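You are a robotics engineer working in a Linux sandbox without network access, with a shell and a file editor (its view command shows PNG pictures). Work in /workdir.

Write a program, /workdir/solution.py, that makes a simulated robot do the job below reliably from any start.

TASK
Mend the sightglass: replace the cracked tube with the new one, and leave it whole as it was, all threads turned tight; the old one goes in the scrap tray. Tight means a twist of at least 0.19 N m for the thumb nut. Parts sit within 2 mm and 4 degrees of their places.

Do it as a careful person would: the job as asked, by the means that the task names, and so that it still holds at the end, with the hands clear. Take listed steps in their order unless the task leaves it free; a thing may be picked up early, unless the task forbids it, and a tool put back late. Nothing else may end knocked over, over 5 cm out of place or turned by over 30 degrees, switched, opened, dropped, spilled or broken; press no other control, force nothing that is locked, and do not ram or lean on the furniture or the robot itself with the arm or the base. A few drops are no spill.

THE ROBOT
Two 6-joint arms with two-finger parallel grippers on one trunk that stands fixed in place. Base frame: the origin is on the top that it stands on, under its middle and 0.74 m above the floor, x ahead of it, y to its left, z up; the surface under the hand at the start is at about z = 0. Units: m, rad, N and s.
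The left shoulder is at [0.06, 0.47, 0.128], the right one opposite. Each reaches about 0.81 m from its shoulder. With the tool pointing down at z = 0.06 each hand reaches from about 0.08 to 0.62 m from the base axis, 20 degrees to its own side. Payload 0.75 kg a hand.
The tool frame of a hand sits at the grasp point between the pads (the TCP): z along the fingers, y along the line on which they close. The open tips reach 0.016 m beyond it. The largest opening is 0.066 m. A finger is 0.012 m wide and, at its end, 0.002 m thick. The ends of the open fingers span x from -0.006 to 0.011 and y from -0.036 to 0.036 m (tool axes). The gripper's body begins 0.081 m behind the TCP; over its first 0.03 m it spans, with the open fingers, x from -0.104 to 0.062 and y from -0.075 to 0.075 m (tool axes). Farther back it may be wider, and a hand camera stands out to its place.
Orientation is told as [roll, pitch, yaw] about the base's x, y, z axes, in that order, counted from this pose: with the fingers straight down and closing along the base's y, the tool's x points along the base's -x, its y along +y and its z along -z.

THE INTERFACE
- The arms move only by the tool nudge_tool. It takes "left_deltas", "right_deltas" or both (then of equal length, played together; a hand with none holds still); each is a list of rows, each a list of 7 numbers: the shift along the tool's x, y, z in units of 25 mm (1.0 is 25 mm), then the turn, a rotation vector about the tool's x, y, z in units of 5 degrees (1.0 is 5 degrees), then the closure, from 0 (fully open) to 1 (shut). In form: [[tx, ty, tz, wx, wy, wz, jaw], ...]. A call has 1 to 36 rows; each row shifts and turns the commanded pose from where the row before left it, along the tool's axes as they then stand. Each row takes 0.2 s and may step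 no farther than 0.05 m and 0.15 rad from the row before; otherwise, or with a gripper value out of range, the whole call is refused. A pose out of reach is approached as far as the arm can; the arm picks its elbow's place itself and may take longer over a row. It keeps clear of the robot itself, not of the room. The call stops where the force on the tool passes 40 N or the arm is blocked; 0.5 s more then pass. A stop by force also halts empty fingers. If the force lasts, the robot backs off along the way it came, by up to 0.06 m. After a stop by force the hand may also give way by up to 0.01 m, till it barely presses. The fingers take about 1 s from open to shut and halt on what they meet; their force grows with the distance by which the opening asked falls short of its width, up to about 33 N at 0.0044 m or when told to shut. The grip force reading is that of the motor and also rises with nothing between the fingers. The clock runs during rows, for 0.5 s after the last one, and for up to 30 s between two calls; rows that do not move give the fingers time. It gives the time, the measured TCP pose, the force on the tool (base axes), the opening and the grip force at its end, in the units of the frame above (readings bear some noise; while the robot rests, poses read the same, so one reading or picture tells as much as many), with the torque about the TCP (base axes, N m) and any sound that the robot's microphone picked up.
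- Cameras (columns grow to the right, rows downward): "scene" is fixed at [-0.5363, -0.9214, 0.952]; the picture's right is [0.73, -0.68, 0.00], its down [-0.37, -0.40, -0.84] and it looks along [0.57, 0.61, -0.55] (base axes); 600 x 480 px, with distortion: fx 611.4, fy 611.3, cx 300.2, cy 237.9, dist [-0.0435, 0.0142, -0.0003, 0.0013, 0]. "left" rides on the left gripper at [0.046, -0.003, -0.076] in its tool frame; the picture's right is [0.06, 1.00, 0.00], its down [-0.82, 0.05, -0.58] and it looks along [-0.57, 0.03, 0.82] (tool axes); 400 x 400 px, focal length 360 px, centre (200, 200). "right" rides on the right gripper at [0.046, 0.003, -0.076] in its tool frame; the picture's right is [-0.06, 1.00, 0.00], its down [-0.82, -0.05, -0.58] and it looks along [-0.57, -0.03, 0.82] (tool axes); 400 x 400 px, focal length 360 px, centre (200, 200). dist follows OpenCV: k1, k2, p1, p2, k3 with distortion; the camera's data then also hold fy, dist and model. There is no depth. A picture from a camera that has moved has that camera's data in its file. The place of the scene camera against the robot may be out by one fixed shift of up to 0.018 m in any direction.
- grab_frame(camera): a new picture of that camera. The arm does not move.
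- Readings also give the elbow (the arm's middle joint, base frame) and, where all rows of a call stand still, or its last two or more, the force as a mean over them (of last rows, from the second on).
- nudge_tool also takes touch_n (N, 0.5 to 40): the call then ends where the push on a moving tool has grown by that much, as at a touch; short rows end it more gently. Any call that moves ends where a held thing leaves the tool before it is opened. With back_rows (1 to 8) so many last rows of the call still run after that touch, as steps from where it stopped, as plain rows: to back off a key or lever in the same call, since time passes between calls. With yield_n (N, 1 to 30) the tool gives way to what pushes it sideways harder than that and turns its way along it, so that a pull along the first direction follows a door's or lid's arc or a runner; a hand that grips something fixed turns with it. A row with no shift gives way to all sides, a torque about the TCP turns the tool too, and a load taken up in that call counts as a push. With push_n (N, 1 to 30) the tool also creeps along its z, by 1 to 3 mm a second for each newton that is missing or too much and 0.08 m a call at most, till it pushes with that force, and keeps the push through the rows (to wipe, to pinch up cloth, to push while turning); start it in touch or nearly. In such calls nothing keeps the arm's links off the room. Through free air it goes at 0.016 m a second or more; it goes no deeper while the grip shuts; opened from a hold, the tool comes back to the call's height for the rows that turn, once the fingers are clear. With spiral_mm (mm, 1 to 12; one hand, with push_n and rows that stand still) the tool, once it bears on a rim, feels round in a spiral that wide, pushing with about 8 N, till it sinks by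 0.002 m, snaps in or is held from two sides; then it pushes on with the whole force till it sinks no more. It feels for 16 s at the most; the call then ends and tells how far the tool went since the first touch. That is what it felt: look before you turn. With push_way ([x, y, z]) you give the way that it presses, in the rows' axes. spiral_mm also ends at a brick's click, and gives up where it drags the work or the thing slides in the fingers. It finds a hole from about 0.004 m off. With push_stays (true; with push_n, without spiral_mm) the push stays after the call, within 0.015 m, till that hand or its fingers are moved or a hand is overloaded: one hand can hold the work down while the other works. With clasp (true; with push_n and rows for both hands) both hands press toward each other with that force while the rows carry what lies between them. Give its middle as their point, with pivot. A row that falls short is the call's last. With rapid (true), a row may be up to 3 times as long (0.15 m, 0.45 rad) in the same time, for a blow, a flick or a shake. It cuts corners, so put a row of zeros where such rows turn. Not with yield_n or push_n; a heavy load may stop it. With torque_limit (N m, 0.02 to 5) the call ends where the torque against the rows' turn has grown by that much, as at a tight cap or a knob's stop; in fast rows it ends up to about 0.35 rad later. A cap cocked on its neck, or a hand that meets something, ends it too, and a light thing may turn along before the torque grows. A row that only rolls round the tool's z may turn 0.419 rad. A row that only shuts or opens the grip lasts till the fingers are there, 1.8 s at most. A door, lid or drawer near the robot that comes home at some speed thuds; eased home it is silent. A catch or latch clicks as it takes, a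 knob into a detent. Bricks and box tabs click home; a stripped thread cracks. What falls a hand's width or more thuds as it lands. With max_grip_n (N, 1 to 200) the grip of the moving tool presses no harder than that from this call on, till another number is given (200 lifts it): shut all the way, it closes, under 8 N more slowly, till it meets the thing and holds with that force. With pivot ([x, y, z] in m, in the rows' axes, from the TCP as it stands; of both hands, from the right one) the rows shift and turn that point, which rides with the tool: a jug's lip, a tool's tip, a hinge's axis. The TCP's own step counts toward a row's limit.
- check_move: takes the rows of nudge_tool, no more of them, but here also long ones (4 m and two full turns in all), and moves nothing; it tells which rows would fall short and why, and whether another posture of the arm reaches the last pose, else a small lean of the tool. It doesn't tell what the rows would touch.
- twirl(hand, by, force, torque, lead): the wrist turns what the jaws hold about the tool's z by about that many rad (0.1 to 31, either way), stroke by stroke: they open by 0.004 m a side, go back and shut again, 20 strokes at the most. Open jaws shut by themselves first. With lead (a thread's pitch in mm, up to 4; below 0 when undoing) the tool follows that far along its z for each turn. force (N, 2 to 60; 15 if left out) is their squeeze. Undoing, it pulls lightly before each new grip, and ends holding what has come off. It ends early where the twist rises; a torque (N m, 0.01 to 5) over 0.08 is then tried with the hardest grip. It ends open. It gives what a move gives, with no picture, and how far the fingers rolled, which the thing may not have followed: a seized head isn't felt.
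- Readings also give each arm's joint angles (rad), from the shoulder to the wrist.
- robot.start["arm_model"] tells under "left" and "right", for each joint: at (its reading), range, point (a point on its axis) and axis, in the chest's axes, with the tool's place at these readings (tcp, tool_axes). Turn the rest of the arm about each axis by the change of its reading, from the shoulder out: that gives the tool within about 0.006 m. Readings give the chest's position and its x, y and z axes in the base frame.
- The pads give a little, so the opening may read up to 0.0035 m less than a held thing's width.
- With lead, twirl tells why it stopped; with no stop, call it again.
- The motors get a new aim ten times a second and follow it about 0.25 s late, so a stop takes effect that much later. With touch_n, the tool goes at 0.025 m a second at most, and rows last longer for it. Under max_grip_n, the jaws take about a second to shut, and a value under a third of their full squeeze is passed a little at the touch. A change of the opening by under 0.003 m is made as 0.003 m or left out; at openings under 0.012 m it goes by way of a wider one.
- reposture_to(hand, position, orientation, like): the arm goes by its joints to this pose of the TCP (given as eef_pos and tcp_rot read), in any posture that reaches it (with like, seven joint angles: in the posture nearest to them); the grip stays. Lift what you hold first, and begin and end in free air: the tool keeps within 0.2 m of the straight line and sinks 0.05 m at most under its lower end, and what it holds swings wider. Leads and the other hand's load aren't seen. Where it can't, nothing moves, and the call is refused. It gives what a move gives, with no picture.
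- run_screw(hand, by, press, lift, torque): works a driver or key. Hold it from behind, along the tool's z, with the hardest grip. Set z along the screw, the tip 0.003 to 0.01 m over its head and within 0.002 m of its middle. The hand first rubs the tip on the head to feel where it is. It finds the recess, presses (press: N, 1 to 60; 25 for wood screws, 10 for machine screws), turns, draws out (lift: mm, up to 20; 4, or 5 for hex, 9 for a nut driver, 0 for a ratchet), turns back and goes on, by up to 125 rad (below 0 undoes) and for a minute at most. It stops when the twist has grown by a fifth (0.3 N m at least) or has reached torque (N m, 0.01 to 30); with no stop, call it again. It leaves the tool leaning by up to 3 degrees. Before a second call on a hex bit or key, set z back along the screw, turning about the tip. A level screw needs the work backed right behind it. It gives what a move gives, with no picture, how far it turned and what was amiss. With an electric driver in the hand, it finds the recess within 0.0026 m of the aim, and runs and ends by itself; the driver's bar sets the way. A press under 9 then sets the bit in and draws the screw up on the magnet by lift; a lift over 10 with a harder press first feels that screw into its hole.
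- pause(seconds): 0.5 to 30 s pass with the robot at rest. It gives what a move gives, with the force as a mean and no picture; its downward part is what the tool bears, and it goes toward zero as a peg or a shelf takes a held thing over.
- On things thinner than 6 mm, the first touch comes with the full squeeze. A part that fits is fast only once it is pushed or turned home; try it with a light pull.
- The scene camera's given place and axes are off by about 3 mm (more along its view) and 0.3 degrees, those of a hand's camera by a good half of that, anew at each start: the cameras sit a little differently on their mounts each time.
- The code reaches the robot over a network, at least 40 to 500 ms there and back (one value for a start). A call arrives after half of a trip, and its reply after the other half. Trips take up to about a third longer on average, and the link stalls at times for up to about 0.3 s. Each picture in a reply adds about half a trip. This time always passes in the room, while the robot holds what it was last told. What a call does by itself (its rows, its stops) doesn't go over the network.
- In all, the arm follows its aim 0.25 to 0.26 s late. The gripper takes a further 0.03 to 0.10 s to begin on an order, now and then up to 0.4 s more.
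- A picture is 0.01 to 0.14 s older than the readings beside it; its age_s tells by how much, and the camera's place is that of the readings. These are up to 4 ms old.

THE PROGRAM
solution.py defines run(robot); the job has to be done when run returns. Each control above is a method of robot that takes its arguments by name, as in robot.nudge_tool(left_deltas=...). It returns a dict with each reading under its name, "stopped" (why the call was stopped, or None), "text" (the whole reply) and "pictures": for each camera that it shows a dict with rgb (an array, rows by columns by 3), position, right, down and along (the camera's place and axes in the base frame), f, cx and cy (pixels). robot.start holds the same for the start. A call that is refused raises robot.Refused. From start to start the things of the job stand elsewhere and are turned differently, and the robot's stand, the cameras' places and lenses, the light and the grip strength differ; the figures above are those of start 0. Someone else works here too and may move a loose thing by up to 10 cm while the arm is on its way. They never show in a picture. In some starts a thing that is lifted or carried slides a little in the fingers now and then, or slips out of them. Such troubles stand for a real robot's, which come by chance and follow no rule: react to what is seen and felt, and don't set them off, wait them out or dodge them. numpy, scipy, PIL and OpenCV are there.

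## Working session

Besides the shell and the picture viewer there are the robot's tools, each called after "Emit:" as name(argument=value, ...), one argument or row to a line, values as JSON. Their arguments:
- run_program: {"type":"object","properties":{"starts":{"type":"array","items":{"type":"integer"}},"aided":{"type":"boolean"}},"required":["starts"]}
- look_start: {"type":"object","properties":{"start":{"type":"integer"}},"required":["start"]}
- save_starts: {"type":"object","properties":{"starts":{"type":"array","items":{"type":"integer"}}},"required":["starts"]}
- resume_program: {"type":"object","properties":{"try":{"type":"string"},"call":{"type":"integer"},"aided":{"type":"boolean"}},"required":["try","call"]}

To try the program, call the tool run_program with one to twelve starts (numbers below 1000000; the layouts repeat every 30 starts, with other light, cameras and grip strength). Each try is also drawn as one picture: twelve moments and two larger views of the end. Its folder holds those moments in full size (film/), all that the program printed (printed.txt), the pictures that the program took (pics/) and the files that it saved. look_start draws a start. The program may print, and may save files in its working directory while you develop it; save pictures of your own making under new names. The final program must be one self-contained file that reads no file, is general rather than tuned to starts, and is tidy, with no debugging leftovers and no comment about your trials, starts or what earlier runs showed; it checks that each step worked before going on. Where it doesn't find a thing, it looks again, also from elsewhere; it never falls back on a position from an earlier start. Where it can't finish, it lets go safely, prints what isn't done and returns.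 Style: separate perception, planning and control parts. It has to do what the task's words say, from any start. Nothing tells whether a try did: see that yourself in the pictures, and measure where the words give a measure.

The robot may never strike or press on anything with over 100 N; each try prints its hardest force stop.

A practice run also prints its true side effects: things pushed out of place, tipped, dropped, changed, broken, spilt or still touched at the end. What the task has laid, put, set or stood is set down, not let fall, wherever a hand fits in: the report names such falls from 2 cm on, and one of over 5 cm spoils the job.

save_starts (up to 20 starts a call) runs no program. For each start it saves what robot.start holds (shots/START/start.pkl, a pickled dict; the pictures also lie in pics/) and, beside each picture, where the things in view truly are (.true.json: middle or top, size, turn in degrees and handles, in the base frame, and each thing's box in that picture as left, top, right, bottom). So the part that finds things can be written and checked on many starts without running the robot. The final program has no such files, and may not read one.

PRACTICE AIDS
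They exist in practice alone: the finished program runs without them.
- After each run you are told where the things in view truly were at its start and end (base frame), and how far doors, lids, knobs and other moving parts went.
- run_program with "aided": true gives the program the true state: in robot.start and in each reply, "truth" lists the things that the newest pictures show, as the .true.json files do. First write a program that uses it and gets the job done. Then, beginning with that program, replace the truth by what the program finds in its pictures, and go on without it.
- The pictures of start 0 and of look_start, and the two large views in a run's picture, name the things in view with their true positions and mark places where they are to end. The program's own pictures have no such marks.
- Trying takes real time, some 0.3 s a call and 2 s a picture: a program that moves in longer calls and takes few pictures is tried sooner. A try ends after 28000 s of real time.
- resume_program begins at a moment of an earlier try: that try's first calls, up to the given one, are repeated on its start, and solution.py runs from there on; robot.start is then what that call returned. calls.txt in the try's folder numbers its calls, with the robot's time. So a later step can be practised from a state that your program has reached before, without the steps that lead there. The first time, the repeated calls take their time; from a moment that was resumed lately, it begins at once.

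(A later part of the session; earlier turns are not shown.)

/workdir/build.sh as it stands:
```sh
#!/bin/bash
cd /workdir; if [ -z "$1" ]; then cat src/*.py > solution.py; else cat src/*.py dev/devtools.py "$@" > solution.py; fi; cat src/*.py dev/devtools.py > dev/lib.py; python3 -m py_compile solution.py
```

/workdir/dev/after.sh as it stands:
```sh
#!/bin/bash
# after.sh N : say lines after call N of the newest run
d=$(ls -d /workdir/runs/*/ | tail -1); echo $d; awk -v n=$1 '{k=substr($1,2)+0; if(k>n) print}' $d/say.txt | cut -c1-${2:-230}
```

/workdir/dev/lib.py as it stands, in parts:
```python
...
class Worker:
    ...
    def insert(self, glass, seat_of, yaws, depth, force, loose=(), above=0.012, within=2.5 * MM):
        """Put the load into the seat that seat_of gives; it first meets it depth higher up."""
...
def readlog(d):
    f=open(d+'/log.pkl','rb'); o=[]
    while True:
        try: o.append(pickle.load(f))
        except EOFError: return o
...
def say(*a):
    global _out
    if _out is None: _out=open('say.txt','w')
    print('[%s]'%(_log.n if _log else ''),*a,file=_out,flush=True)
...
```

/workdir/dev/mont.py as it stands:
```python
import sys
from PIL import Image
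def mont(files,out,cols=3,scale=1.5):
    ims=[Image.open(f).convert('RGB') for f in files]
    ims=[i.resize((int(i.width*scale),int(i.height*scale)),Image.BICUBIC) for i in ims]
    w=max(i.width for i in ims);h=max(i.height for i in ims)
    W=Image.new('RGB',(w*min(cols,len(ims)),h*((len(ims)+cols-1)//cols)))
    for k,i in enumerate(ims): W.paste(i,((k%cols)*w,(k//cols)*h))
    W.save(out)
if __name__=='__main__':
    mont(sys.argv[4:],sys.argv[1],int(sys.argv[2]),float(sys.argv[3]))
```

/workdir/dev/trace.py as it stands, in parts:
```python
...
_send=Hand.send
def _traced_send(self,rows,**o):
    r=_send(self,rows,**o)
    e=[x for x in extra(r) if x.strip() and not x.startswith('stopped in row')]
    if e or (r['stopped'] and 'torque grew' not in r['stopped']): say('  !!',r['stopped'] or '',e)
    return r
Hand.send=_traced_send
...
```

```bash
cd /workdir && cat src/50_arm.py
```

```text
# --------------------------------------------------------------------------------------
# Control: the arm's kinematics, its calibration and friction-aware motion
# --------------------------------------------------------------------------------------

class Dropped(Exception):
    """The hand has lost what it held."""


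class Chain:
    """Nominal kinematics of one arm, from the robot's own description."""

    def __init__(self, model, chest):
        self.used = [k for k, axis in enumerate(model["axis"]) if np.linalg.norm(axis) > 0.5]
        axes = np.array(model["axis"])[self.used]
        self.axes = axes / np.linalg.norm(axes, axis=1)[:, None]
        self.points = np.array(model["point"])[self.used] + chest
        self.home = np.array(model["at"])[self.used]
        self.low, self.high = np.array(model["range"])[self.used].T
        self.tool = pose(np.add(model["tcp"], chest), orthonormal(model["tool_axes"]).T)
        self.shoulder = self.points[1]

    def frames(self, q):
        T, axes, points = np.eye(4), [], []
        for axis, point, angle in zip(self.axes, self.points, q - self.home):
            axes.append(T[:3, :3] @ axis)
            points.append(apply(T, point))
            R = rot(axis * angle)
            T = T @ pose(point - R @ point, R)
        return T @ self.tool, np.array(axes), np.array(points)

    def forward(self, q):
        return self.frames(q)[0]

    def solve(self, goal, q, forward=None):
        """Joint angles near q that put the tool at goal, or None."""
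        for _ in range(40):
            T, axes, points = self.frames(q)
            miss = gap(forward(q) if forward else T, goal)
            if np.abs(miss).max() < 1e-5:
                return q if np.all((q > self.low) & (q < self.high)) else None
            J = np.c_[np.cross(axes, T[:3, 3] - points), axes].T
            step = J.T @ np.linalg.solve(J @ J.T + 1e-6 * np.eye(6), miss)
            q = q + step * min(1.0, 0.4 / np.abs(step).max())
        return None


class Calibration:
    """Where the camera truly is at given joint readings, learnt from views of the stand.

    The unknowns are an offset for each joint, the sag of shoulder and elbow under their
    load, the camera's seat on the hand, and the place of the stand.
    """

    PRIOR = np.r_[np.array([1.2, 0.8, 0.8, 2.5, 2.5, 3.5]) * DEG, 0.02, 0.02,
                  [1.0 * MM] * 3, [0.2 * DEG] * 3, 0.012, 0.012, 1.5 * DEG]
    SCATTER = spread(0.35 * MM, 0.1 * DEG)

    def __init__(self, chain, mount):
        self.chain, self.mount = chain, mount
        self.stand_guess = np.zeros(3)
        self.anchor = None
        self.x = np.zeros(len(self.PRIOR))
        self.sightings = []

    def own_camera(self, q, x):
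        v = x * self.PRIOR
        points = self.chain.frames(q)[2]
        levers = np.linalg.norm(points[4, :2] - points[1:3, :2], axis=1) - (0.37, 0.3)
        offsets = v[:6] + np.r_[0, v[6:8] * levers, 0, 0, 0]
        return self.chain.forward(q + offsets) @ displaced(self.mount, v[8:14])

    def camera(self, q):
        """The camera's pose; with an anchor, in the frame in which the stand is there."""
        T = self.own_camera(q, self.x)
        return T if self.anchor is None else self.anchor @ inverse(self.own_stand(self.x)) @ T

    def roll_offset(self):
        return self.x[5] * self.PRIOR[5]

    def tool(self, q):
        return self.camera(q) @ inverse(self.mount)

    def own_stand(self, x):
        place = self.stand_guess + (x * self.PRIOR)[14:]
        return upright(place[0], place[1], 0, place[2])

    def stand(self):
        return self.own_stand(self.x) if self.anchor is None else self.anchor

    def add(self, q, view):
        """Take in a view whose pose was fitted to the stand."""
        stand = self.stand()
        turn = np.kron(np.eye(2), stand[:3, :3])
        covariance = np.linalg.inv(turn.T @ view.information @ turn + np.eye(6))
        weight = np.linalg.inv(np.linalg.cholesky(covariance + np.diag(self.SCATTER ** 2)))
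        self.sightings.append((q, inverse(stand) @ view.T, weight))
        trust = np.ones(len(self.sightings))
        for _ in range(3):
            self.x = least_squares(lambda x: np.r_[x, (self.misses(x) * trust[:, None]).ravel()],
                                   self.x, rounds=1)[0]
            trust = (1 + (self.misses(self.x) ** 2).sum(1) / 20) ** -0.5

    def misses(self, x):
        back = inverse(self.own_stand(x))
        return np.array([weight @ gap(seen, back @ self.own_camera(q, x))
                         for q, seen, weight in self.sightings])


class Hand:
    """One arm with its gripper and camera, commanded in true poses.

    A joint stands still until its aim leads it by the width of its friction band, so the
    aims that are sent lead each joint by that much in the way that it has to go.
    """

    BAND = np.array([2.5, 17.0, 6.5, 2.5, 4.5, 4.0]) * MM
    SLACK = np.array([0.6, 1.5, 1.0, 2.0, 2.0, 3.0]) * MM
    SAG = np.array([0.0, 8.0, 0.0, 0.0, 0.0, 0.0]) * MM
    STIFFNESS = np.array([80.0, 85.0, 130.0, 15.0, 35.0, 10.0])
    DRAG = 4.0
    TORQUE_BIAS = np.array([0.0, 0.4, 0.15, 0.0, 0.0, 0.0])

    def __init__(self, robot, side):
        self.robot, self.side = robot, side
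        start = robot.start
        self.chain = Chain(start["arm_model"][side], np.array(start["chest position"]))
        self.jaw = 0.0
        self.note(start)
        self.lead = np.zeros(6)
        self.pressing = False
        self.load = None
        picture = start["pictures"][side]
        self.given_mount = inverse(self.read_pose()) @ camera_pose(picture)
        self.calibration = Calibration(self.chain, self.given_mount)

    # ---- readings

    def note(self, reply):
        self.reply = reply
        q = np.array(self.reading("joint angles"))[self.chain.used]
        finer = self.chain.solve(self.read_pose(), q)
        self.q = finer if finer is not None and np.abs(finer - q).max() < 0.02 else q
        return reply

    def reading(self, name):
        return self.reply[f"{self.side}_{name}"]

    def read_pose(self):
        R = Rotation.from_euler("xyz", self.reading("tcp_rot")).as_matrix()
        return pose(self.reading("eef_pos"), R @ FINGERS_DOWN)

    @property
    def T(self):
        return self.calibration.tool(self.q)

    @property
    def opening(self):
        return self.reading("width")

    def hull(self):
        """Points on the hand and on what it holds, in tool axes."""
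        points = hand_hull(self.opening)
        return np.r_[points, apply(self.load.hold, self.load.shape.hull())] if self.load else points

    def felt_lead(self):
        """How far each joint's aim leads it, judged by the motors' torque."""
        _, axes, points = self.chain.frames(self.q)
        force = self.reply.get(f"{self.side}_mean force", self.reading("contact_force"))
        torque = np.r_[np.cross(axes[:3], points[4] - points[:3]) @ force,
                       axes[3:] @ self.reading("ft_torque")]
        return (self.TORQUE_BIAS - torque) / self.STIFFNESS

    # ---- pictures

    def picture(self):
        return self.robot.grab_frame(camera=self.side)["pictures"][self.side]

    def view(self, picture=None, spread=None):
        view = View(picture or self.picture(), self.calibration.camera(self.q), spread)
        view.mask_fingers(self.T, self.opening)
        if self.load:
            self.load.T = self.T @ self.load.hold
        return view

    def find_mount(self, picture):
        """Learn the camera's seat on the hand from the fingers in a picture."""
        view = View(picture, self.given_mount, spread(1.6 * MM, 0.17 * DEG))
        fingers = [Body(fingers_shape(self.opening), np.eye(4))]
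        align_roughly(view, fingers, view, 30, scales=(0.94, 0.97, 1.0, 1.03, 1.06))
        fit([view], fingers, anchors={view: self.given_mount})
        self.calibration.mount = view.T
        return fingers[0].support

    # ---- motion

    def joints_for(self, goal, q=None):
        return self.chain.solve(goal, self.q if q is None else q, self.calibration.tool)

    def aim(self, q, lead):
        return self.chain.forward(q + lead - self.SAG)

    def rows(self, aims):
        rows = []
        for a, b in zip(aims, aims[1:]):
            step = inverse(a) @ b
            rows.append([*(step[:3, 3] / 0.025).tolist(),
                         *(rotvec(step[:3, :3]) / (5 * DEG)).tolist(), float(self.jaw)])
        return rows

    def send(self, rows, **options):
        """Play rows; False if they were stopped or fell short."""
        reply = self.note(self.robot.nudge_tool(**{f"{self.side}_deltas": rows}, **options))
        done = not reply["stopped"] and "out of reach" not in reply["text"]
        if not done:
            self.lead, self.pressing = self.felt_lead(), False
        if self.load and self.opening < self.load.width / 3:
            self.load = None
            raise Dropped
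        return done

    def still(self, count):
        return [[0, 0, 0, 0, 0, 0, self.jaw]] * count

    def follow(self, path, rest=0, **options):
        """Go through joint positions, one for each row; False if the move was stopped."""
        q, lead = self.q, self.lead if self.pressing else np.clip(self.lead, -self.BAND, self.BAND)
        self.pressing = False
        needed = np.abs(np.array(path) - q).max(0) > self.SLACK
        aims = [self.aim(q, lead)]
        for target in path:
            lead = np.where(needed, np.sign(target - q) * self.BAND, lead - (target - q))
            q = target
            aims.append(self.aim(q, lead))
        rows = self.rows(aims) + self.still(rest)
        for k in range(0, len(rows), 36):
            if not self.send(rows[k:k + 36], **options):
                return False
        self.lead = lead + q - self.q
        return True

    def bearing(self, T):
        return np.arctan2(*(T[:2, 3] - self.chain.points[0, :2])[::-1])

    def radius(self, T):
        return np.linalg.norm(T[:2, 3] - self.chain.points[0, :2])

    def roll_at(self, T):
        """About where the last joint stands with the hand at T."""
        return wrapped(heading(T) - self.bearing(T) - self.calibration.roll_offset())

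    def stations(self, start, goal, step, turn):
        """Poses from start to goal, round the arm's base and the way that the wrist can turn."""
        base = self.chain.points[0] * (1, 1, 0)
        swing = wrapped(self.bearing(goal) - self.bearing(start))
        spin = self.roll_at(goal) - self.roll_at(start)
        swung = pose(base, rot((0, 0, -swing))) @ pose(-base) @ goal
        way = gap(start, displaced(swung, np.r_[0, 0, 0, 0, 0, -spin]))
        length = np.hypot(np.linalg.norm(way[:3]), swing * self.radius(start))
        n = int(np.ceil(max(length / step, np.hypot(spin + swing, np.linalg.norm(way[3:])) / turn, 1)))
        return [pose(base, rot((0, 0, swing * f))) @ pose(-base)
                @ displaced(displaced(start, way * f), np.r_[0, 0, 0, 0, 0, spin * f])
                for f in np.arange(1, n + 1) / n]

    def through(self, goals, step=0.025, **options):
        start, q, path = self.T, self.q, []
        for goal in goals:
            for T in self.stations(start, goal, step, 0.131):
                q = self.joints_for(T, q)
                if q is None:
                    raise Unfinished(f"the {self.side} hand cannot reach {np.round(T[:3, 3], 3)}")
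                path.append(q)
            start = goal
        return self.follow(path, **options)

    def move(self, goal, step=0.025, **options):
        return self.through([goal], step, **options)

    def reaches(self, T):
        """Whether the tool can stand at T with some room to spare in every joint."""
        seed = np.r_[-self.bearing(T), 0.0, 1.5, 0.0, 1.64, self.roll_at(T)]
        q = self.joints_for(T, seed)
        return q is not None and np.all(np.minimum(q - self.chain.low, self.chain.high - q) > 0.1)

    def keeps_clear(self, T):
        """Whether the robot would let the tool go down to T without meeting itself."""
        above = [at_height(end, max(0.2, T[2, 3])) for end in (self.T, T)]
        poses = [self.T, *self.stations(*above, 0.1, 0.7), raised(T, -4 * MM)]
        return "short" not in self.robot.check_move(**{f"{self.side}_deltas": self.rows(poses)})["text"]

    def relax(self):
        """Take the aim back to where the arm is, so that it presses on nothing."""
        lead = self.lead if self.pressing else np.clip(self.lead, -self.BAND, self.BAND)
        self.lead, self.pressing = np.zeros(6), False
        self.send(self.rows([self.aim(self.q, lead), self.aim(self.q, self.lead)]))

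    def roll(self, angle, step=0.415, rest=0, **options):
        """Turn the last joint to angle; False if the turn was stopped."""
        by = angle - self.q[5]
        n = int(np.ceil(abs(by) / step))
        rows = [[0, 0, 0, 0, 0, float(-by / n / (5 * DEG)), self.jaw]] * n
        return self.send(self.still(1) + rows + self.still(rest), **options)

    def descend(self, goal, within=0.6 * MM):
        """Come down on goal in stages, so that the joints keep their way while they correct."""
        for height in (14 * MM, 7 * MM, 3 * MM):
            if self.T[2, 3] > goal[2, 3] + height + 1 * MM:
                self.move(raised(goal, height), step=0.008, rest=2)
        self.move(goal, rest=3)
        for _ in range(5):
            miss = gap(self.T, goal)
            if np.linalg.norm(miss[:2]) < within and abs(miss[2]) < 1.2 * MM:
                return True
            self.move(at_height(goal, self.T[2, 3]) if abs(miss[2]) < 1.2 * MM else goal, rest=3)
        return False

    def push(self):
        """The force with which the hand bears down, once it has been moving down."""
        return self.reply.get(f"{self.side}_mean force", self.reading("contact_force"))[2] - self.DRAG

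    def press(self, goal, force, step=1.5 * MM):
        """Go down in short steps till the hand bears force (True) or is at goal (False)."""
        z = self.T[2, 3]
        while self.T[2, 3] > goal[2, 3] and z > goal[2, 3] - 8 * MM:
            z -= step
            self.move(at_height(goal, z), rest=2)
            self.pressing = True
            if self.push() > force:
                return True
        return False

    def grip(self, opening, **options):
        self.jaw = float(np.clip(1 - opening / JAW_TRAVEL, 0, 1))
        self.send([[0, 0, 0, 0, 0, 0, self.jaw]] * 2, **options)
        return self.opening
```

```bash
cd /workdir && cat src/60_skills.py src/70_job.py
```

```text
# --------------------------------------------------------------------------------------
# Control: what a hand can do with the parts
# --------------------------------------------------------------------------------------

class Worker:
    """A hand at the bench."""

    STROKE = 2.85
    NUT_GRIP = 0.1885
    TIGHT = 0.38
    NUDGES = np.array([(0, 0), (0, 0), (1, 0), (-1, 0), (0, 1), (0, -1), (1, 1), (-1, -1), (1, -1), (-1, 1)])

    def __init__(self, hand, bench):
        self.hand, self.bench = hand, bench

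    # ---- getting about

    def travel(self, goal):
        if not self.hand.through(route(self.bench, self.hand, goal), rest=2):
            raise Unfinished(f"the {self.hand.side} hand was stopped on its way")

    def withdraw(self):
        self.travel(pointing_down(self.hand.chain.points[0] * (1, 1, 0) + (0.17, 0, 0.33), 0))

    def best_grip(self, part, yaws, T=None, ignored=()):
        poses = [part.grip_pose(yaw, T) for yaw in yaws]
        return best_pose(self.bench, self.hand, poses, hand_hull(part.opening), part, *ignored)

    # ---- looking

    def calibrate(self, bodies_at, looks):
        """Look at the stand from several sides, to learn where the hand truly is."""
        hand, calibration = self.hand, self.hand.calibration
        for turn, z, back in looks:
            stand, first = calibration.stand(), not calibration.sightings
            yaw = hand.bearing(stand) + turn
            self.travel(pointing_down(stand[:3, 3] + (0, 0, z) - back * direction(yaw), yaw))
            view = hand.view(spread=spread(0.015, 4 * DEG) if first else spread(0.004, 1.5 * DEG))
            bodies, expected = bodies_at(stand), view.T
            if first:
                align_roughly(view, bodies, view, 90, np.linspace(0.88, 1.12, 7), np.linspace(-0.12, 0.12, 7))
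            else:
                align_roughly(view, bodies, view, 20)
            fit([view], bodies, 5.0, {view: expected})
            if support(bodies) > SURE:
                calibration.add(hand.q, view)
            elif first:
                return False
        return len(calibration.sightings) > len(looks) / 2

    def sight(self, glass, loose=(), picture=None):
        """Fit the glass to a picture; gives the shift from the bench's frame to the hand's.

        The parts named as loose may sit a little off their seats, and are moved to fit.
        """
        view = self.hand.view(picture, spread(0.7 * MM, 0.15 * DEG))
        expected, bodies = view.T, glass.bodies()
        for part in loose:
            part.spread = spread((1.5 * MM, 1.5 * MM, 1.0 * MM), (0.5 * DEG, 0.5 * DEG, 0))
        fit([view], bodies, 5.0, screens=[self.hand.load] if self.hand.load else [])
        for part in loose:
            part.spread = None
        return expected @ inverse(view.T)

    def see_hold(self):
        """Find how the load sits in the fingers; gives the picture."""
        hand, part = self.hand, self.hand.load
        picture = hand.picture()
        view = View(picture, hand.calibration.mount)
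        view.mask_fingers(np.eye(4), hand.opening)
        spin = 3 * DEG if part.shape is FLANGE else 0
        slid = Body(part.shape, part.hold, spread((4 * MM, 1 * MM, 4 * MM), (1 * DEG, 8 * DEG, spin)))
        fit([view], [slid], 8.0)
        firm = Body(part.shape, part.hold, spread((1 * MM, 1 * MM, 0.8 * MM), (0.4 * DEG, 0.4 * DEG, spin)))
        fit([view], [firm], 5.0)
        part.hold = slid.T if slid.support > firm.support + 0.03 else firm.T
        return picture

    def locate(self, part, reach):
        """Look for a part on the table within reach of where it was last seen."""
        places = grid(part.T[:3, 3] * (1, 1, 0), reach, 2 * MM)
        others = self.bench.without(part)
        for body in find_standing([self.hand.view()], part.shape, places, others):
            if body.support > SURE and self.bench.clearance(body.T[None, :3, 3], part) > 0.005:
                part.T = body.T
                return True
        return False

    # ---- taking and putting

    def grasp(self, part, grip):
        """Come down on a part and shut the jaws; False if they do not hold it."""
        hand = self.hand
        hand.grip(part.opening)
        hand.descend(grip)
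        if abs(hand.grip(0) - part.width) > 3 * MM:
            hand.grip(part.opening)
            hand.move(raised(hand.T, 0.05), step=0.01)
            return False
        part.hold = inverse(hand.T) @ part.T
        part.hold[1, 3] -= apply(part.hold, (0, 0, part.height - FINGER_TIP))[1] + part.offset[1]
        hand.load = part
        return True

    def take_from_table(self, part):
        hand = self.hand
        for _ in range(6):
            yaws = heading(part.T) + np.arange(3) * 120 * DEG if part.shape is FLANGE else ANY_YAW
            grip = self.best_grip(part, yaws)
            hand.jaw = 0.0
            self.travel(raised(grip, 0.07))
            before = part.T
            if not self.locate(part, 0.11):
                raise Unfinished(f"the {part.name} is not to be found")
            if np.linalg.norm(part.T[:2, 3] - before[:2, 3]) < 0.01:
                yaw = heading(grip)
                if part.shape is FLANGE:
                    yaw += wrapped(heading(part.T) - yaw, 120 * DEG)
                if self.grasp(part, part.grip_pose(yaw)):
                    hand.move(raised(hand.T, 0.015), step=0.005)
                    return
        raise Unfinished(f"the {part.name} could not be taken")

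    def draw_out(self, height):
        """Lift the load straight up, as long as it comes easily."""
        hand, start = self.hand, self.hand.T
        for z in np.arange(3, height / MM + 3, 3.5) * MM:
            hand.move(raised(start, z), rest=2)
            if hand.push() < -20:
                hand.pressing = True
                hand.relax()
                return False
        return True

    def take_from_glass(self, glass, part, yaws, depth):
        """Lift a part off the glass, where it is held by depth of overlap."""
        hand = self.hand
        for _ in range(3):
            grip = self.best_grip(part, yaws, ignored=[glass.tube, glass.upper_seal])
            hand.jaw = 0.0
            self.travel(raised(grip, 0.06))
            shift = self.sight(glass, [part])
            part.T = shift @ part.T
            if self.grasp(part, part.grip_pose(heading(grip))):
                if self.draw_out(depth):
                    glass.remove(part)
                    return
                self.release()
        raise Unfinished(f"the {part.name} does not come off")

    def release(self):
        hand, part = self.hand, self.hand.load
        hand.relax()
        part.T, hand.load = hand.T @ part.hold, None
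        hand.grip(part.opening)
        hand.move(raised(hand.T, 0.035), step=0.007)

    def holding_at(self, seat, yaw=None):
        """The tool's pose that has the load upright at seat, turned to yaw if it is round."""
        tool = inverse(self.hand.load.hold)
        turn = heading(seat) if yaw is None else yaw - heading(tool)
        return upright(*seat[:3, 3], turn) @ tool

    def set_down(self, spot, ignored=()):
        hand, part = self.hand, self.hand.load
        grip = self.best_grip(part, ANY_YAW, spot, ignored)
        self.travel(raised(grip, 0.04))
        self.see_hold()
        goal = self.holding_at(spot, heading(grip))
        hand.descend(raised(goal, 5 * MM), within=2 * MM)
        if not hand.press(raised(goal, -8 * MM), 4):
            raise Unfinished(f"the {part.name} meets no support")
        self.release()
        part.T = upright(*part.T[:2, 3], spot[2, 3], heading(part.T))

    def insert(self, glass, seat_of, yaws, depth, force, loose=(), above=0.012, within=2.5 * MM):
        """Put the load into the seat that seat_of gives; it first meets it depth higher up."""
        hand, part = self.hand, self.hand.load
        grip = self.best_grip(part, yaws, seat_of(), [glass.tube, glass.upper_seal, glass.flange])
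        self.travel(raised(grip, depth + above))
        for nudge in self.NUDGES:
            seat = self.sight(glass, loose, self.see_hold()) @ seat_of()
            seat[:2, 3] += nudge * 1.3 * MM
            yaw = heading(grip)
            if part.shape is FLANGE:
                turn = heading(self.holding_at(seat)) - yaw
                yaw += wrapped(turn, 120 * DEG)
            goal = self.holding_at(seat, yaw)
            hand.descend(raised(goal, depth + 3 * MM))
            hand.press(raised(goal, -3 * MM), force)
            if hand.T[2, 3] < goal[2, 3] + within:
                return goal
            hand.move(raised(goal, depth + 0.012), step=0.004, rest=2)
        raise Unfinished(f"the {part.name} does not go into its seat")

    # ---- threads

    def centre_on(self, place):
        hand = self.hand
        goal = pointing_down(place, heading(hand.T))
        if np.linalg.norm(gap(hand.T, goal)[:3] * (1, 1, 0.8)) > 1.3 * MM or tilt(hand.T) > DEG:
            hand.move(goal, rest=2)
            hand.relax()

    def swing_back(self, nut, place, angle):
        """Let go of a nut and roll the hand back to angle."""
        self.hand.jaw = 1 - nut.opening / JAW_TRAVEL
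        self.hand.roll(angle)
        self.centre_on(place)

    def reach_nut(self, glass, nut, roll):
        """Bring the open fingers round a nut on its rod; gives the place of the TCP."""
        hand = self.hand
        grip = at_height(nut.grip_pose(hand.bearing(nut.T) + roll), self.NUT_GRIP)
        hand.jaw = 1 - nut.opening / JAW_TRAVEL
        self.travel(raised(grip, 0.03))
        place = apply(self.sight(glass), grip[:3, 3])
        hand.descend(pointing_down(place, heading(grip)), within=MM)
        hand.relax()
        return place

    def unscrew(self, glass, nut):
        hand = self.hand
        place, turned = self.reach_nut(glass, nut, 0.0), 0.0
        for _ in range(12):
            self.swing_back(nut, place, -self.STROKE)
            hand.jaw, before = 1.0, hand.q[5]
            hand.roll(self.STROKE)
            if abs(hand.opening - nut.width) > 3 * MM:
                break
            turned += hand.q[5] - before
            if turned > 6.2 * 2 * np.pi:
                nut.hold = inverse(hand.T) @ pose(place + (0, 0, THREAD_START - self.NUT_GRIP))
                if self.draw_out(ROD_TOP - THREAD_START + 3 * MM):
                    hand.load = nut
                    glass.remove(nut)
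                    return
        raise Unfinished("a thumb nut does not come off")

    def twist(self):
        """Turn a gripped nut on in small steps; True once it resists enough."""
        hand, felt = self.hand, [0.0]
        while hand.q[5] > -2.95 and (len(felt) < 8 or felt[-1] > 0.15) and len(felt) < 24:
            hand.send([[0, 0, 0, 0, 0, 0.055 / (5 * DEG), 1.0]] + hand.still(1))
            felt.append(hand.reading("ft_torque")[2])
            if np.mean(felt[-2:]) > self.TIGHT - 0.02:
                return True
        return False

    def screw(self, nut, place):
        """Turn a nut down till it is tight; gives the number of turns."""
        hand, turned = self.hand, 0.0
        for _ in range(14):
            self.swing_back(nut, place, self.STROKE)
            hand.jaw, before = 1.0, hand.q[5]
            step = 0.415 if turned < 4.2 * 2 * np.pi else 0.2
            tight = not hand.roll(-self.STROKE, step, torque_limit=0.15) and self.twist()
            turned += before - hand.q[5]
            if tight:
                return turned / (2 * np.pi)
        raise Unfinished("a thumb nut does not come tight")

    def leave_nut(self, nut):
        hand = self.hand
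        hand.send([[0, 0, 0, 0, 0, -0.03 / (5 * DEG), 1.0]])
        hand.grip(nut.opening)
        hand.move(raised(hand.T, 0.03), step=0.007)


# --------------------------------------------------------------------------------------
# The job
# --------------------------------------------------------------------------------------

class Job:
    NEAR_LOOKS = [(0.6, 0.29, 0.05), (1.4, 0.25, 0.035), (0.6, 0.22, 0.02),
                  (-0.3, 0.27, 0.045), (-1.2, 0.24, 0.03), (0.0, 0.215, 0.015)]

    def __init__(self, robot):
        self.robot = robot
        hands = Hand(robot, "left"), Hand(robot, "right")
        self.bench = Bench(hands)
        self.left, self.right = (Worker(hand, self.bench) for hand in hands)
        self.scene_pose = None

    def steps(self):
        return [self.survey, self.take_nuts_off, self.take_flange_off, self.take_seal_off,
                self.take_tube_out, self.put_tube_in, self.put_seal_on, self.put_flange_on,
                self.put_nuts_on, self.scrap_tube]

    def scene(self):
        return View(self.robot.grab_frame(camera="scene")["pictures"]["scene"], self.scene_pose)

    def survey(self):
        hand, bench = self.left.hand, self.bench
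        scene = View(self.robot.start["pictures"]["scene"])
        places = np.concatenate([grid(p, 0.05, 0.004) for p in coloured_places(scene, (18, 48), 0.1)])
        stand = search([scene], lambda T: Glass(T).bodies(), places, yaws(0, 360, 5))[0][1]
        self.leaflet = Body(LEAFLET, search([scene], lambda T: [Body(LEAFLET, T)], grid((0.45, 0.2, 0), (0.2, 0.4), 0.008),
                                            yaws(-150, -29, 4), blur=2.0)[0][1])
        self.tray = Body(TRAY, search([scene], lambda T: [Body(TRAY, T)], grid(coloured_places(scene, (-20, 15), 0.02)[0], 0.06, 0.004),
                                      yaws(0, 180, 6))[0][1])
        bench.things += [self.leaflet, self.tray]
        for worker in (self.left, self.right):
            worker.hand.find_mount(self.robot.start["pictures"][worker.hand.side])
        if self.right.hand.T[1, 3] > -0.35:
            self.right.withdraw()
        hand.calibration.stand_guess = np.r_[stand[:2, 3], heading(stand)]
        if not self.left.calibrate(lambda T: Glass(T).bodies(), self.NEAR_LOOKS):
            raise Unfinished("the sight glass is not to be found")
        hand.calibration.anchor = hand.calibration.stand()
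        self.glass = Glass(hand.calibration.anchor)
        change = self.glass.stand.T @ inverse(stand)
        for item in (scene, self.leaflet, self.tray):
            item.T = change @ item.T
        self.scene_pose = scene.T
        bench.things += self.glass.bodies()
        views = []
        base = hand.chain.points[0] * (1, 1, 0)
        for bearing in np.array([-125, -70, -15]) * DEG:
            self.left.travel(pointing_down(base + 0.13 * direction(bearing) + (0, 0, 0.31), bearing))
            views.append(hand.view())
        tube = find_standing(views, NEW_TUBE, grid((0.15, 0.25, 0), (0.3, 0.35), 0.003), bench.things)[0]
        self.new_tube = Part("new tube", NEW_TUBE, tube.T)
        bench.things.append(self.new_tube)
        bench.bare_within = bare_table([scene, self.scene(), *views], bench.things, stand[:3, 3])

    def park(self, hands=None, near=None):
        hand = self.left.hand
        if near is None:
            near = hand.chain.points[0] + 0.25 * direction(hand.bearing(self.glass.stand.T))
        self.left.set_down(parking_spot(self.bench, hands or [hand], hand.load, near))

    def take_nuts_off(self):
        for nut in self.glass.nuts:
            self.left.unscrew(self.glass, nut)
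            self.park()

    def take_flange_off(self):
        glass = self.glass
        self.left.take_from_glass(glass, glass.flange, glass.rod_yaws, 0.021)
        self.park()

    def take_seal_off(self):
        glass = self.glass
        self.left.take_from_glass(glass, glass.upper_seal, ANY_YAW, 0.01)
        self.park()

    def take_tube_out(self):
        glass = self.glass
        self.old_tube = glass.tube
        self.left.take_from_glass(glass, glass.tube, glass.rod_yaws, 0.014)
        self.park([self.left.hand, self.right.hand], self.tray.T[:3, 3])

    def put_tube_in(self):
        glass, left = self.glass, self.left
        left.take_from_table(self.new_tube)
        left.insert(glass, lambda: at_height(glass.lower_seal.T, TUBE_SEAT), glass.rod_yaws, 0.008, 10,
                    [glass.lower_seal], above=0.04)
        left.release()
        glass.tube = self.new_tube
        glass.add(glass.tube)

    def put_seal_on(self):
        glass, left = self.glass, self.left
        left.take_from_table(glass.upper_seal)
        left.insert(glass, lambda: pose(apply(glass.tube.T, (0, 0, UPPER_SEAL_SEAT - TUBE_SEAT))), ANY_YAW, 0.008, 5,
                    [glass.tube], above=0.025, within=3.5 * MM)
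        left.release()
        glass.add(glass.upper_seal)

    def put_flange_on(self):
        glass, left = self.glass, self.left
        left.take_from_table(glass.flange)
        left.insert(glass, lambda: raised(glass.stand.T, FLANGE_SEAT), glass.rod_yaws, 0.019, 10)
        left.release()
        glass.flange.T = raised(glass.stand.T, FLANGE_SEAT)
        glass.add(glass.flange)

    def put_nuts_on(self):
        glass, left = self.glass, self.left
        for k, nut in enumerate(glass.nuts):
            left.take_from_table(nut)
            goal = left.insert(glass, lambda: glass.on_rod(k, THREAD_START), ANY_YAW, 0.008, 9)
            place = at_height(goal @ nut.hold, left.NUT_GRIP)[:3, 3]
            left.hand.relax()
            left.hand.load = None
            left.screw(nut, place)
            left.leave_nut(nut)
            nut.T = glass.on_rod(k, NUT_SEAT)
            glass.add(nut)

    def scrap_tube(self):
        pass
```

```bash
cd /workdir && python3 - <<'E'
s=open('dev/trace.py').read()
s=s.replace("""    r=_send(self,rows,**o)
""","""    ok=_send(self,rows,**o); r=self.reply
""").replace("""say('  !!',r['stopped'] or '',e)
    return r""","""say('  !!',r['stopped'] or '',e)
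    return ok""")
open('dev/trace.py','w').write(s)
E
echo "def run(robot): drive(robot)" > /tmp/r.py; ./build.sh dev/trace.py /tmp/r.py
```

```text
(no output)
```

Emit:
run_program(
  starts=[2],
  aided=true,
)

```text
start 2: the program crashed; ended at 503 s after 282 calls; force stops 0; side effects: none; picture: runs/028_start2/film.png
truly, at the start (base frame, m): new tube middle [0.177, 0.252, 0.038], turned 138.0 degrees; top flange middle [0.17, 0.11, 0.152], turned -90.0 degrees; thumb nut middle [0.214, 0.11, 0.164], turned -90.0 degrees; thumb nut middle [0.148, 0.148, 0.164], turned -90.0 degrees; thumb nut middle [0.148, 0.072, 0.164], turned -90.0 degrees; cracked tube middle [0.17, 0.11, 0.099], turned -90.0 degrees; scrap tray top [0.119, -0.193, 0.004], turned -103.0 degrees; leaflet middle [0.454, 0.189, 0.133], turned -87.0 degrees
truly, at the end (base frame, m): 
Traceback (most recent call last):
  File "solution.py", line 1618, in run
    def run(robot): drive(robot)
                    ~~~~~^^^^^^^
  File "solution.py", line 1616, in drive
    say('=====',step.__name__); step(); checkpoint(robot,(job,k+1),step.__name__)
                                ~~~~^^
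  File "solution.py", line 1466, in put_seal_on
    left.take_from_table(glass.upper_seal)
    ~~~~~~~~~~~~~~~~~~~~^^^^^^^^^^^^^^^^^^
  File "solution.py", line 1215, in take_from_table
    raise Unfinished(f"the {part.name} is not to be found")
<run_path>.Unfinished: the upper seal is not to be found
```

```bash
cd /workdir && dev/after.sh 0 200 | head -150
```

```text
/workdir/runs/028_start2/
[2]   fit calibrate b:0.78/84 upper_s:0.72/24 top_fla:0.80/188 thumb_n:0.66/50 thumb_n:0.70/48 thumb_n:0.67/49 view[ 2.14  5.16  4.38  0.6   2.13 -4.08]
[4]   fit calibrate b:0.71/29 upper_s:0.65/31 top_fla:0.82/216 thumb_n:0.58/56 thumb_n:0.72/61 thumb_n:0.72/59 view[ 0.97  0.26  0.25  0.15  0.02 -0.03]
[6]   fit calibrate b:0.83/28 upper_s:0.59/38 top_fla:0.82/201 thumb_n:0.62/67 thumb_n:0.69/64 thumb_n:0.66/44 view[-0.06  0.02  0.12 -0.01  0.13  0.17]
[8]   fit calibrate b:0.76/54 upper_s:0.68/28 top_fla:0.82/211 thumb_n:0.68/57 thumb_n:0.71/55 thumb_n:0.66/52 view[ 0.3   0.29 -0.29 -0.06  0.16 -0.1 ]
[10]   fit calibrate b:0.79/47 upper_s:0.65/32 top_fla:0.81/224 thumb_n:0.71/64 thumb_n:0.62/48 thumb_n:0.58/58 view[-0.25 -0.02 -0.14  0.06 -0.01 -0.07]
[12]   fit calibrate b:0.79/2 upper_s:0.65/40 top_fla:0.84/195 thumb_n:0.58/55 thumb_n:0.79/33 thumb_n:0.56/76 view[ 0.53  0.63 -0.24 -0.21  0.05 -0.25]
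[18]   fit find_standing b:0.58/192 body[ 0.3   0.16  0.92  0.02 -0.02 -0.  ]
[18]   fit find_standing b:0.30/122 body[-1.16 -3.25  0.8   0.   -0.01 -0.  ]
[18]   fit find_standing b:0.42/11 body[-0.72 -0.6   0.07  0.   -0.   -0.  ]
[19] CHECKPOINT 19 survey
[19] ===== take_nuts_off
[21]   fit sight b:0.79/1 lower_s:0.04/9 upper_s:0.69/39 top_fla:0.81/88 thumb_n:0.66/71 thumb_n:0.66/15 view[-0.    0.42 -0.13  0.03 -0.02  0.06]
[29] descend  False t57 p [204.93 106.87 188.72] yaw-68 miss [-0.08 -0.85  0.08 -0.17  0.06 -0.21] w36.0 Fz2 Tz0.02 
[50] draw_out  True t117 p [205.45 108.22 201.03] yaw90  w24.5 Fz-7 Tz-0.02 
[50] unscrew ['thumb nut']  t117 p [205.45 108.22 201.03] yaw90  w24.5 Fz-7 Tz-0.02 TRUE [0.214, 0.111] foot 0.164 tilt 1
[53]   fit see_hold b:0.72/63 body[ 0.5  -0.19 -0.14 -0.24  2.64 -0.  ]
[53]   fit see_hold b:0.64/62 body[-0.89 -0.17  0.15 -0.13  0.4   0.  ]
[58] descend  True t129 p [ 59.96 260.52  40.92] yaw30 miss [ 0.49  0.9  -0.62  0.23 -0.6   0.1 ] w24.5 Fz-5 Tz0.00 TRUE [0.067, 0.262] foot 0.004 tilt 3
[61] press  True t133 p [ 58.81 259.51  36.15] yaw30 miss [-0.66 -0.11  7.62  0.06  0.05 -0.14] w24.5 Fz17 Tz-0.01 TRUE [0.066, 0.26] foot 0.0 tilt 2
[64] release   t136 p [ 59.54 261.07  70.05] yaw30  w35.3 Fz-7 Tz-0.05 
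[64] set_down   t136 p [ 59.54 261.07  70.05] yaw30  w35.3 Fz-7 Tz-0.05 
[66]   fit sight b:0.74/86 upper_s:0.55/31 top_fla:0.81/200 thumb_n:0.68/72 thumb_n:0.56/66 view[-0.39 -0.03 -0.15 -0.04 -0.04 -0.04]
[71] descend  True t148 p [139.23 147.03 187.42] yaw-76 miss [-0.18  0.61 -1.19  0.12  0.03  0.27] w35.3 Fz-4 Tz-0.02 
[100] draw_out  True t217 p [139.38 146.95 202.82] yaw82  w24.5 Fz-6 Tz0.01 
[100] unscrew ['thumb nut']  t217 p [139.38 146.95 202.82] yaw82  w24.5 Fz-6 Tz0.01 TRUE [0.148, 0.148] foot 0.165 tilt 0
[103]   fit see_hold b:0.71/62 body[ 0.58 -0.11  0.25  0.24  2.01  0.  ]
[103]   fit see_hold b:0.68/63 body[-0.58  0.03  0.49 -0.07  0.3   0.  ]
[107] descend  True t226 p [  9.82 200.19  41.5 ] yaw45 miss [-0.12  0.38 -0.79 -0.22 -0.26 -0.31] w24.5 Fz3 Tz0.03 TRUE [0.017, 0.201] foot 0.004 tilt 2
[110] press  True t230 p [  9.05 198.9   36.54] yaw45 miss [-0.89 -0.9   7.25 -0.13  0.11 -0.39] w24.5 Fz16 Tz0.00 TRUE [0.016, 0.2] foot 0.0 tilt 2
[113] release   t234 p [  8.86 200.93  70.71] yaw44  w35.3 Fz-7 Tz-0.02 
[113] set_down   t234 p [  8.86 200.93  70.71] yaw44  w35.3 Fz-7 Tz-0.02 
[115]   fit sight b:0.84/8 lower_s:0.28/7 upper_s:0.70/27 top_fla:0.83/107 thumb_n:0.65/72 view[ 0.16 -0.12  0.25  0.02 -0.07  0.02]
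[120] descend  True t246 p [139.04  69.72 188.51] yaw-79 miss [ 0.25 -0.45  0.26 -0.21 -0.1  -0.  ] w35.3 Fz-1 Tz0.02 
[145] draw_out  True t310 p [139.14  70.38 201.04] yaw79  w24.5 Fz-5 Tz0.00 
[145] unscrew ['thumb nut']  t310 p [139.14  70.38 201.04] yaw79  w24.5 Fz-5 Tz0.00 TRUE [0.148, 0.073] foot 0.163 tilt 1
[148]   fit see_hold b:0.68/64 body[ 0.92 -0.14 -0.44 -0.21  2.66 -0.  ]
[148]   fit see_hold b:0.62/61 body[-0.28 -0.15 -0.41 -0.07  0.15 -0.  ]
[152] descend  True t321 p [229.17 309.01  42.8 ] yaw75 miss [-0.6   0.23 -0.1   0.06  0.1   0.02] w24.5 Fz4 Tz0.04 TRUE [0.236, 0.313] foot 0.003 tilt 2
[154] press  True t323 p [229.55 308.44  38.7 ] yaw75 miss [-0.21 -0.34  8.8  -0.04  0.1  -0.06] w24.5 Fz9 Tz0.02 TRUE [0.236, 0.312] foot 0.0 tilt 2
[157] release   t327 p [228.14 307.73  73.78] yaw75  w35.3 Fz-7 Tz-0.02 
[157] set_down   t327 p [228.14 307.73  73.78] yaw75  w35.3 Fz-7 Tz-0.02 
[157] CHECKPOINT 157 take_nuts_off
[157] ===== take_flange_off
[160]   fit sight b:0.56/66 lower_s:0.00/10 upper_s:0.76/40 top_fla:0.82/230 view[ 0.11  0.21  0.2   0.03 -0.02  0.04] body[ 0.29 -0.23 -0.   -0.04 -0.23 -0.  ]
[165] descend  True t339 p [161.66 107.51 171.8 ] yaw0 miss [ 0.57 -0.18  0.02 -0.08 -0.22  0.11] w65.5 Fz3 Tz0.03 
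[166] grasp ['top flange'] True t340 p [161.76 107.61 171.69] yaw0  w48.3 Fz4 Tz0.02 TRUE [0.17, 0.11] foot 0.136 tilt 0
[172] draw_out  True t347 p [161.24 108.02 193.61] yaw0  w48.3 Fz-11 Tz-0.01 TRUE [0.17, 0.11] foot 0.157 tilt 0
[175]   fit see_hold b:0.75/262 body[-0.41  0.2  -0.09 -0.11  0.04 -0.61]
[175]   fit see_hold b:0.75/262 body[-0.41  0.2  -0.09 -0.1   0.03 -0.61]
[179] descend  True t359 p [-60.34 298.72  39.79] yaw-45 miss [-0.45 -1.04 -1.03 -0.03  0.14 -0.15] w48.3 Fz0 Tz0.08 TRUE [-0.054, 0.299] foot 0.005 tilt 0
[184] press  True t364 p [-59.64 299.52  34.46] yaw-45 miss [ 0.25 -0.24  6.64 -0.22  0.18 -0.12] w47.9 Fz18 Tz0.00 TRUE [-0.054, 0.3] foot 0.0 tilt 0
[187] release   t368 p [-60.3  299.62  70.16] yaw-45  w66.1 Fz-7 Tz-0.07 
[187] set_down   t368 p [-60.3  299.62  70.16] yaw-45  w66.1 Fz-7 Tz-0.07 
[187] CHECKPOINT 187 take_flange_off
[187] ===== take_seal_off
[190]   fit sight b:0.67/179 lower_s:0.07/27 cracked:0.84/20 upper_s:0.73/177 view[ 0.1  -0.02 -0.1   0.1  -0.03 -0.03] body[ 0.05 -0.45 -0.11 -0.07 -0.08 -0.  ]
[195] descend  True t382 p [174.46 124.62 152.13] yaw-30 miss [-0.11  0.08  0.58 -0.07 -0.09  0.05] w22.4 Fz5 Tz0.01 
[196] grasp ['upper seal'] True t383 p [174.56 123.99 151.95] yaw-30  w7.0 Fz10 Tz0.02 TRUE [0.169, 0.11] foot 0.129 tilt 179
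[199] draw_out  True t386 p [174.97 124.05 162.94] yaw-30  w7.0 Fz-6 Tz0.03 TRUE [0.17, 0.11] foot 0.14 tilt 179
[202]   fit see_hold b:0.80/147 body[-0.03  0.31 -1.    1.08 -0.23 -0.  ]
[202]   fit see_hold b:0.80/146 body[-0.02  0.36 -0.89  0.41 -0.12 -0.  ]
[207] descend  True t398 p [-60.88 179.91  27.33] yaw-15 miss [ 0.19  0.51  0.14 -0.06  0.1  -0.01] w7.0 Fz-7 Tz-0.03 TRUE [-0.063, 0.16] foot 0.006 tilt 179
[212] press  True t404 p [-60.77 179.25  21.7 ] yaw-15 miss [ 0.3  -0.15  7.51 -0.26 -0.02  0.08] w7.0 Fz11 Tz0.07 TRUE [-0.063, 0.16] foot 0.0 tilt 179
[215] release   t408 p [-60.31 179.96  56.11] yaw-15  w22.0 Fz-7 Tz-0.08 
[215] set_down   t408 p [-60.31 179.96  56.11] yaw-15  w22.0 Fz-7 Tz-0.08 
[215] CHECKPOINT 215 take_seal_off
[215] ===== take_tube_out
[218]   fit sight b:0.69/268 lower_s:0.09/42 cracked:0.83/101 view[-0.07  0.07 -0.08  0.03  0.02  0.03] body[-0.48  0.01  0.31  0.06  0.11 -0.  ]
[226] descend  True t425 p [160.51 107.82 135.46] yaw-0 miss [-0.37 -0.17 -0.95  0.12  0.14 -0.12] w55.6 Fz-5 Tz0.03 
[227] grasp ['cracked tube'] True t427 p [161.01 107.53 136.24] yaw-0  w43.0 Fz-0 Tz0.02 TRUE [0.17, 0.11] foot 0.061 tilt 0
[231] draw_out  True t432 p [160.3  108.2  150.63] yaw-0  w43.0 Fz-6 Tz0.00 TRUE [0.17, 0.11] foot 0.076 tilt 0
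[234]   fit see_hold b:0.85/124 body[-0.54  0.16 -0.98 -0.06  0.05 -0.  ]
[234]   fit see_hold b:0.84/125 body[-0.55  0.15 -0.9  -0.06  0.07 -0.  ]
[238] descend  True t442 p [149.67 -49.81  77.83] yaw0 miss [ 0.17  0.28 -1.1   0.2  -0.16  0.06] w43.0 Fz-2 Tz0.01 TRUE [0.159, -0.048] foot 0.003 tilt 0
[241] press  True t446 p [150.27 -49.84  77.54] yaw0 miss [ 0.77  0.25 11.61 -0.17  0.1   0.18] w43.0 Fz17 Tz0.12 TRUE [0.16, -0.048] foot 0.003 tilt 0
[244] release   t449 p [149.93 -49.15 106.68] yaw0  w56.0 Fz-5 Tz0.01 
[244] set_down   t449 p [149.93 -49.15 106.68] yaw0  w56.0 Fz-5 Tz0.01 
[244] CHECKPOINT 244 take_tube_out
[244] ===== put_tube_in
[247]   fit find_standing b:0.69/256 body[-1.15  0.7   0.74 -0.05 -0.01 -0.  ]
[247]   fit find_standing b:0.16/249 body[-0.77  0.7   0.77 -0.02 -0.05  0.  ]
[247]   fit find_standing b:0.07/85 body[-1.75  0.69  0.14 -0.    0.01 -0.  ]
[247] locate ['new tube'] True t454 p [166.13 249.61 150.47] yaw0  w65.8 Fz1 Tz-0.03 TRUE [0.177, 0.252] foot 0.0 tilt 0
[256] descend  True t468 p [168.86 249.91  76.55] yaw0 miss [-0.27 -0.02  0.8  -0.01  0.04  0.22] w57.7 Fz-1 Tz-0.01 
[257] grasp ['new tube'] True t470 p [168.98 249.54  77.1 ] yaw0  w41.6 Fz-1 Tz-0.01 TRUE [0.177, 0.252] foot 0.0 tilt 0
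[261]   fit see_hold b:0.71/326 body[-0.78  0.21 -0.42  0.07 -0.47 -0.  ]
[261]   fit see_hold b:0.70/326 body[-0.73  0.22 -0.41  0.04 -0.41  0.  ]
[261]   fit sight b:0.66/288 lower_s:0.46/86 view[-0.34 -0.09 -0.09  0.11 -0.02  0.  ] body[-1.18 -0.27 -0.97 -0.02  0.07  0.  ]
[265] descend  True t482 p [160.23 107.38 147.93] yaw0 miss [ 0.4  -0.09 -0.09 -0.03 -0.07  0.15] w41.6 Fz3 Tz-0.03 TRUE [0.169, 0.11] foot 0.071 tilt 0
[276] press  True t495 p [159.15 107.12 135.03] yaw0 miss [-0.68 -0.34  1.   -0.32  0.    0.11] w41.6 Fz16 Tz0.03 TRUE [0.168, 0.109] foot 0.058 tilt 0
[276] insert   t495 p [159.15 107.12 135.03] yaw0  w41.6 Fz16 Tz0.03 TRUE [0.168, 0.109] foot 0.058 tilt 0
[279] release   t498 p [158.4  107.38 166.47] yaw0  w57.7 Fz-6 Tz0.00 
[279] CHECKPOINT 279 put_tube_in
[279] ===== put_seal_on
[282]   fit find_standing b:0.48/138 body[-0.5   0.47 -0.46 -0.02 -0.01  0.  ]
[282]   fit find_standing b:0.16/57 body[-1.34  2.11 -0.33 -0.    0.   -0.  ]
[282]   fit find_standing b:0.13/99 body[ 1.65  0.96  0.22 -0.   -0.    0.  ]
[282] locate ['upper seal'] False t503 p [-58.42 177.32  94.54] yaw-15  w65.5 Fz5 Tz0.04 
```

```bash
cd /workdir && cat > /tmp/a.py <<'E'
import sys; sys.path.insert(0,'dev')
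from lib import *
L=readlog('runs/028_start2')
for n in (218,231,234,238,239,240,241,244,261,265,270,272,273,274,275,276,279,282):
    name,k,r=L[n]
    print(n,name,r.get('left_eef_pos'),r.get('left_mean force'),[(t['name'],t['centre'],t['foot_top_z'],t['tilt']) for t in r.get('truth',[]) if 'centre' in t and ('seal' in t['name'] or 'tube' in t['name'])])
E
python3 /tmp/a.py | cut -c1-420; ls runs/028_start2/fits | tail -12; python3 dev/mont.py /tmp/m.jpg 3 0.9 $(ls runs/028_start2/fits/* | tail -12 | sed -n '1p;3p;6p;8p;9p;10p')
```

```text
218 grab_frame None None [('rubber seal', [0.17, 0.11, 0.063], [0.058, 0.069], 0), ('new tube', [0.177, 0.252, 0.038], [0.0, 0.076], 0), ('cracked tube', [0.17, 0.11, 0.099], [0.061, 0.137], 0)]
231 nudge_tool [0.1666, 0.1046, 0.1479] [1.01, -0.36, -6.92] [('rubber seal', [0.17, 0.11, 0.079], [0.073, 0.084], 0), ('new tube', [0.177, 0.252, 0.038], [0.0, 0.076], 0), ('cracked tube', [0.17, 0.11, 0.114], [0.076, 0.152], 0)]
234 grab_frame None None [('rubber seal', [0.162, -0.049, 0.043], [0.037, 0.049], 0), ('new tube', [0.177, 0.252, 0.038], [0.0, 0.076], 0), ('cracked tube', [0.161, -0.049, 0.079], [0.04, 0.117], 0)]
238 nudge_tool [0.155, -0.0537, 0.074] [1.34, -9.03, -0.02] [('rubber seal', [0.16, -0.047, 0.006], [0.0, 0.011], 0), ('new tube', [0.177, 0.252, 0.038], [0.0, 0.076], 0), ('cracked tube', [0.159, -0.048, 0.041], [0.003, 0.079], 0)]
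239 nudge_tool [0.1554, -0.0536, 0.0738] [2.75, -15.24, 4.69] [('rubber seal', [0.16, -0.048, 0.005], [0.0, 0.011], 0), ('new tube', [0.177, 0.252, 0.038], [0.0, 0.076], 0), ('cracked tube', [0.16, -0.048, 0.041], [0.003, 0.079], 0)]
240 nudge_tool [0.1555, -0.0536, 0.0738] [0.03, -0.12, 7.92] [('rubber seal', [0.16, -0.048, 0.005], [0.0, 0.011], 0), ('new tube', [0.177, 0.252, 0.038], [0.0, 0.076], 0), ('cracked tube', [0.16, -0.048, 0.041], [0.003, 0.079], 0)]
241 nudge_tool [0.1556, -0.0537, 0.0737] [1.29, -6.67, 16.52] [('rubber seal', [0.16, -0.048, 0.005], [0.0, 0.011], 0), ('new tube', [0.177, 0.252, 0.038], [0.0, 0.076], 0), ('cracked tube', [0.16, -0.048, 0.041], [0.003, 0.079], 0)]
244 nudge_tool [0.1554, -0.0532, 0.1028] None [('rubber seal', [0.16, -0.048, 0.006], [0.0, 0.011], 0), ('new tube', [0.177, 0.252, 0.038], [0.0, 0.076], 0), ('cracked tube', [0.16, -0.048, 0.041], [0.003, 0.079], 0)]
261 grab_frame None None [('new tube', [0.171, 0.111, 0.144], [0.105, 0.182], 1), ('cracked tube', [0.16, -0.048, 0.041], [0.003, 0.079], 0)]
265 nudge_tool [0.1665, 0.1038, 0.1452] [0.57, -2.45, 3.65] [('new tube', [0.169, 0.11, 0.109], [0.071, 0.147], 0), ('cracked tube', [0.16, -0.048, 0.041], [0.003, 0.079], 0)]
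270 nudge_tool [0.1655, 0.104, 0.1346] [2.68, -10.85, 0.38] [('new tube', [0.168, 0.11, 0.098], [0.06, 0.137], 1), ('cracked tube', [0.16, -0.048, 0.041], [0.003, 0.079], 0)]
272 nudge_tool [0.1653, 0.1044, 0.1337] [3.27, -9.71, 0.72] [('new tube', [0.168, 0.11, 0.097], [0.059, 0.136], 1), ('cracked tube', [0.16, -0.048, 0.041], [0.003, 0.079], 0)]
273 nudge_tool [0.1653, 0.1044, 0.1337] [1.44, -4.77, -0.5] [('new tube', [0.168, 0.11, 0.097], [0.059, 0.136], 1), ('cracked tube', [0.16, -0.048, 0.041], [0.003, 0.079], 0)]
274 nudge_tool [0.1653, 0.1037, 0.1324] [-0.04, -0.68, 12.76] [('new tube', [0.168, 0.109, 0.096], [0.058, 0.134], 0), ('cracked tube', [0.16, -0.048, 0.041], [0.003, 0.079], 0)]
275 nudge_tool [0.1652, 0.1036, 0.1323] [-1.43, 3.4, 11.54] [('new tube', [0.168, 0.109, 0.096], [0.058, 0.134], 0), ('cracked tube', [0.16, -0.048, 0.041], [0.003, 0.079], 0)]
276 nudge_tool [0.1653, 0.1036, 0.1323] [-1.11, 1.8, 16.41] [('new tube', [0.168, 0.109, 0.096], [0.058, 0.134], 0), ('cracked tube', [0.16, -0.048, 0.041], [0.003, 0.079], 0)]
279 nudge_tool [0.1648, 0.1037, 0.1637] None [('new tube', [0.168, 0.109, 0.096], [0.058, 0.134], 0), ('cracked tube', [0.16, -0.048, 0.041], [0.003, 0.079], 0)]
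282 grab_frame None None []
0218_027.jpg
0234_028.jpg
0234_029.jpg
0247_030.jpg
0247_031.jpg
0247_032.jpg
0261_033.jpg
0261_034.jpg
0261_035.jpg
0282_036.jpg
0282_037.jpg
0282_038.jpg
```

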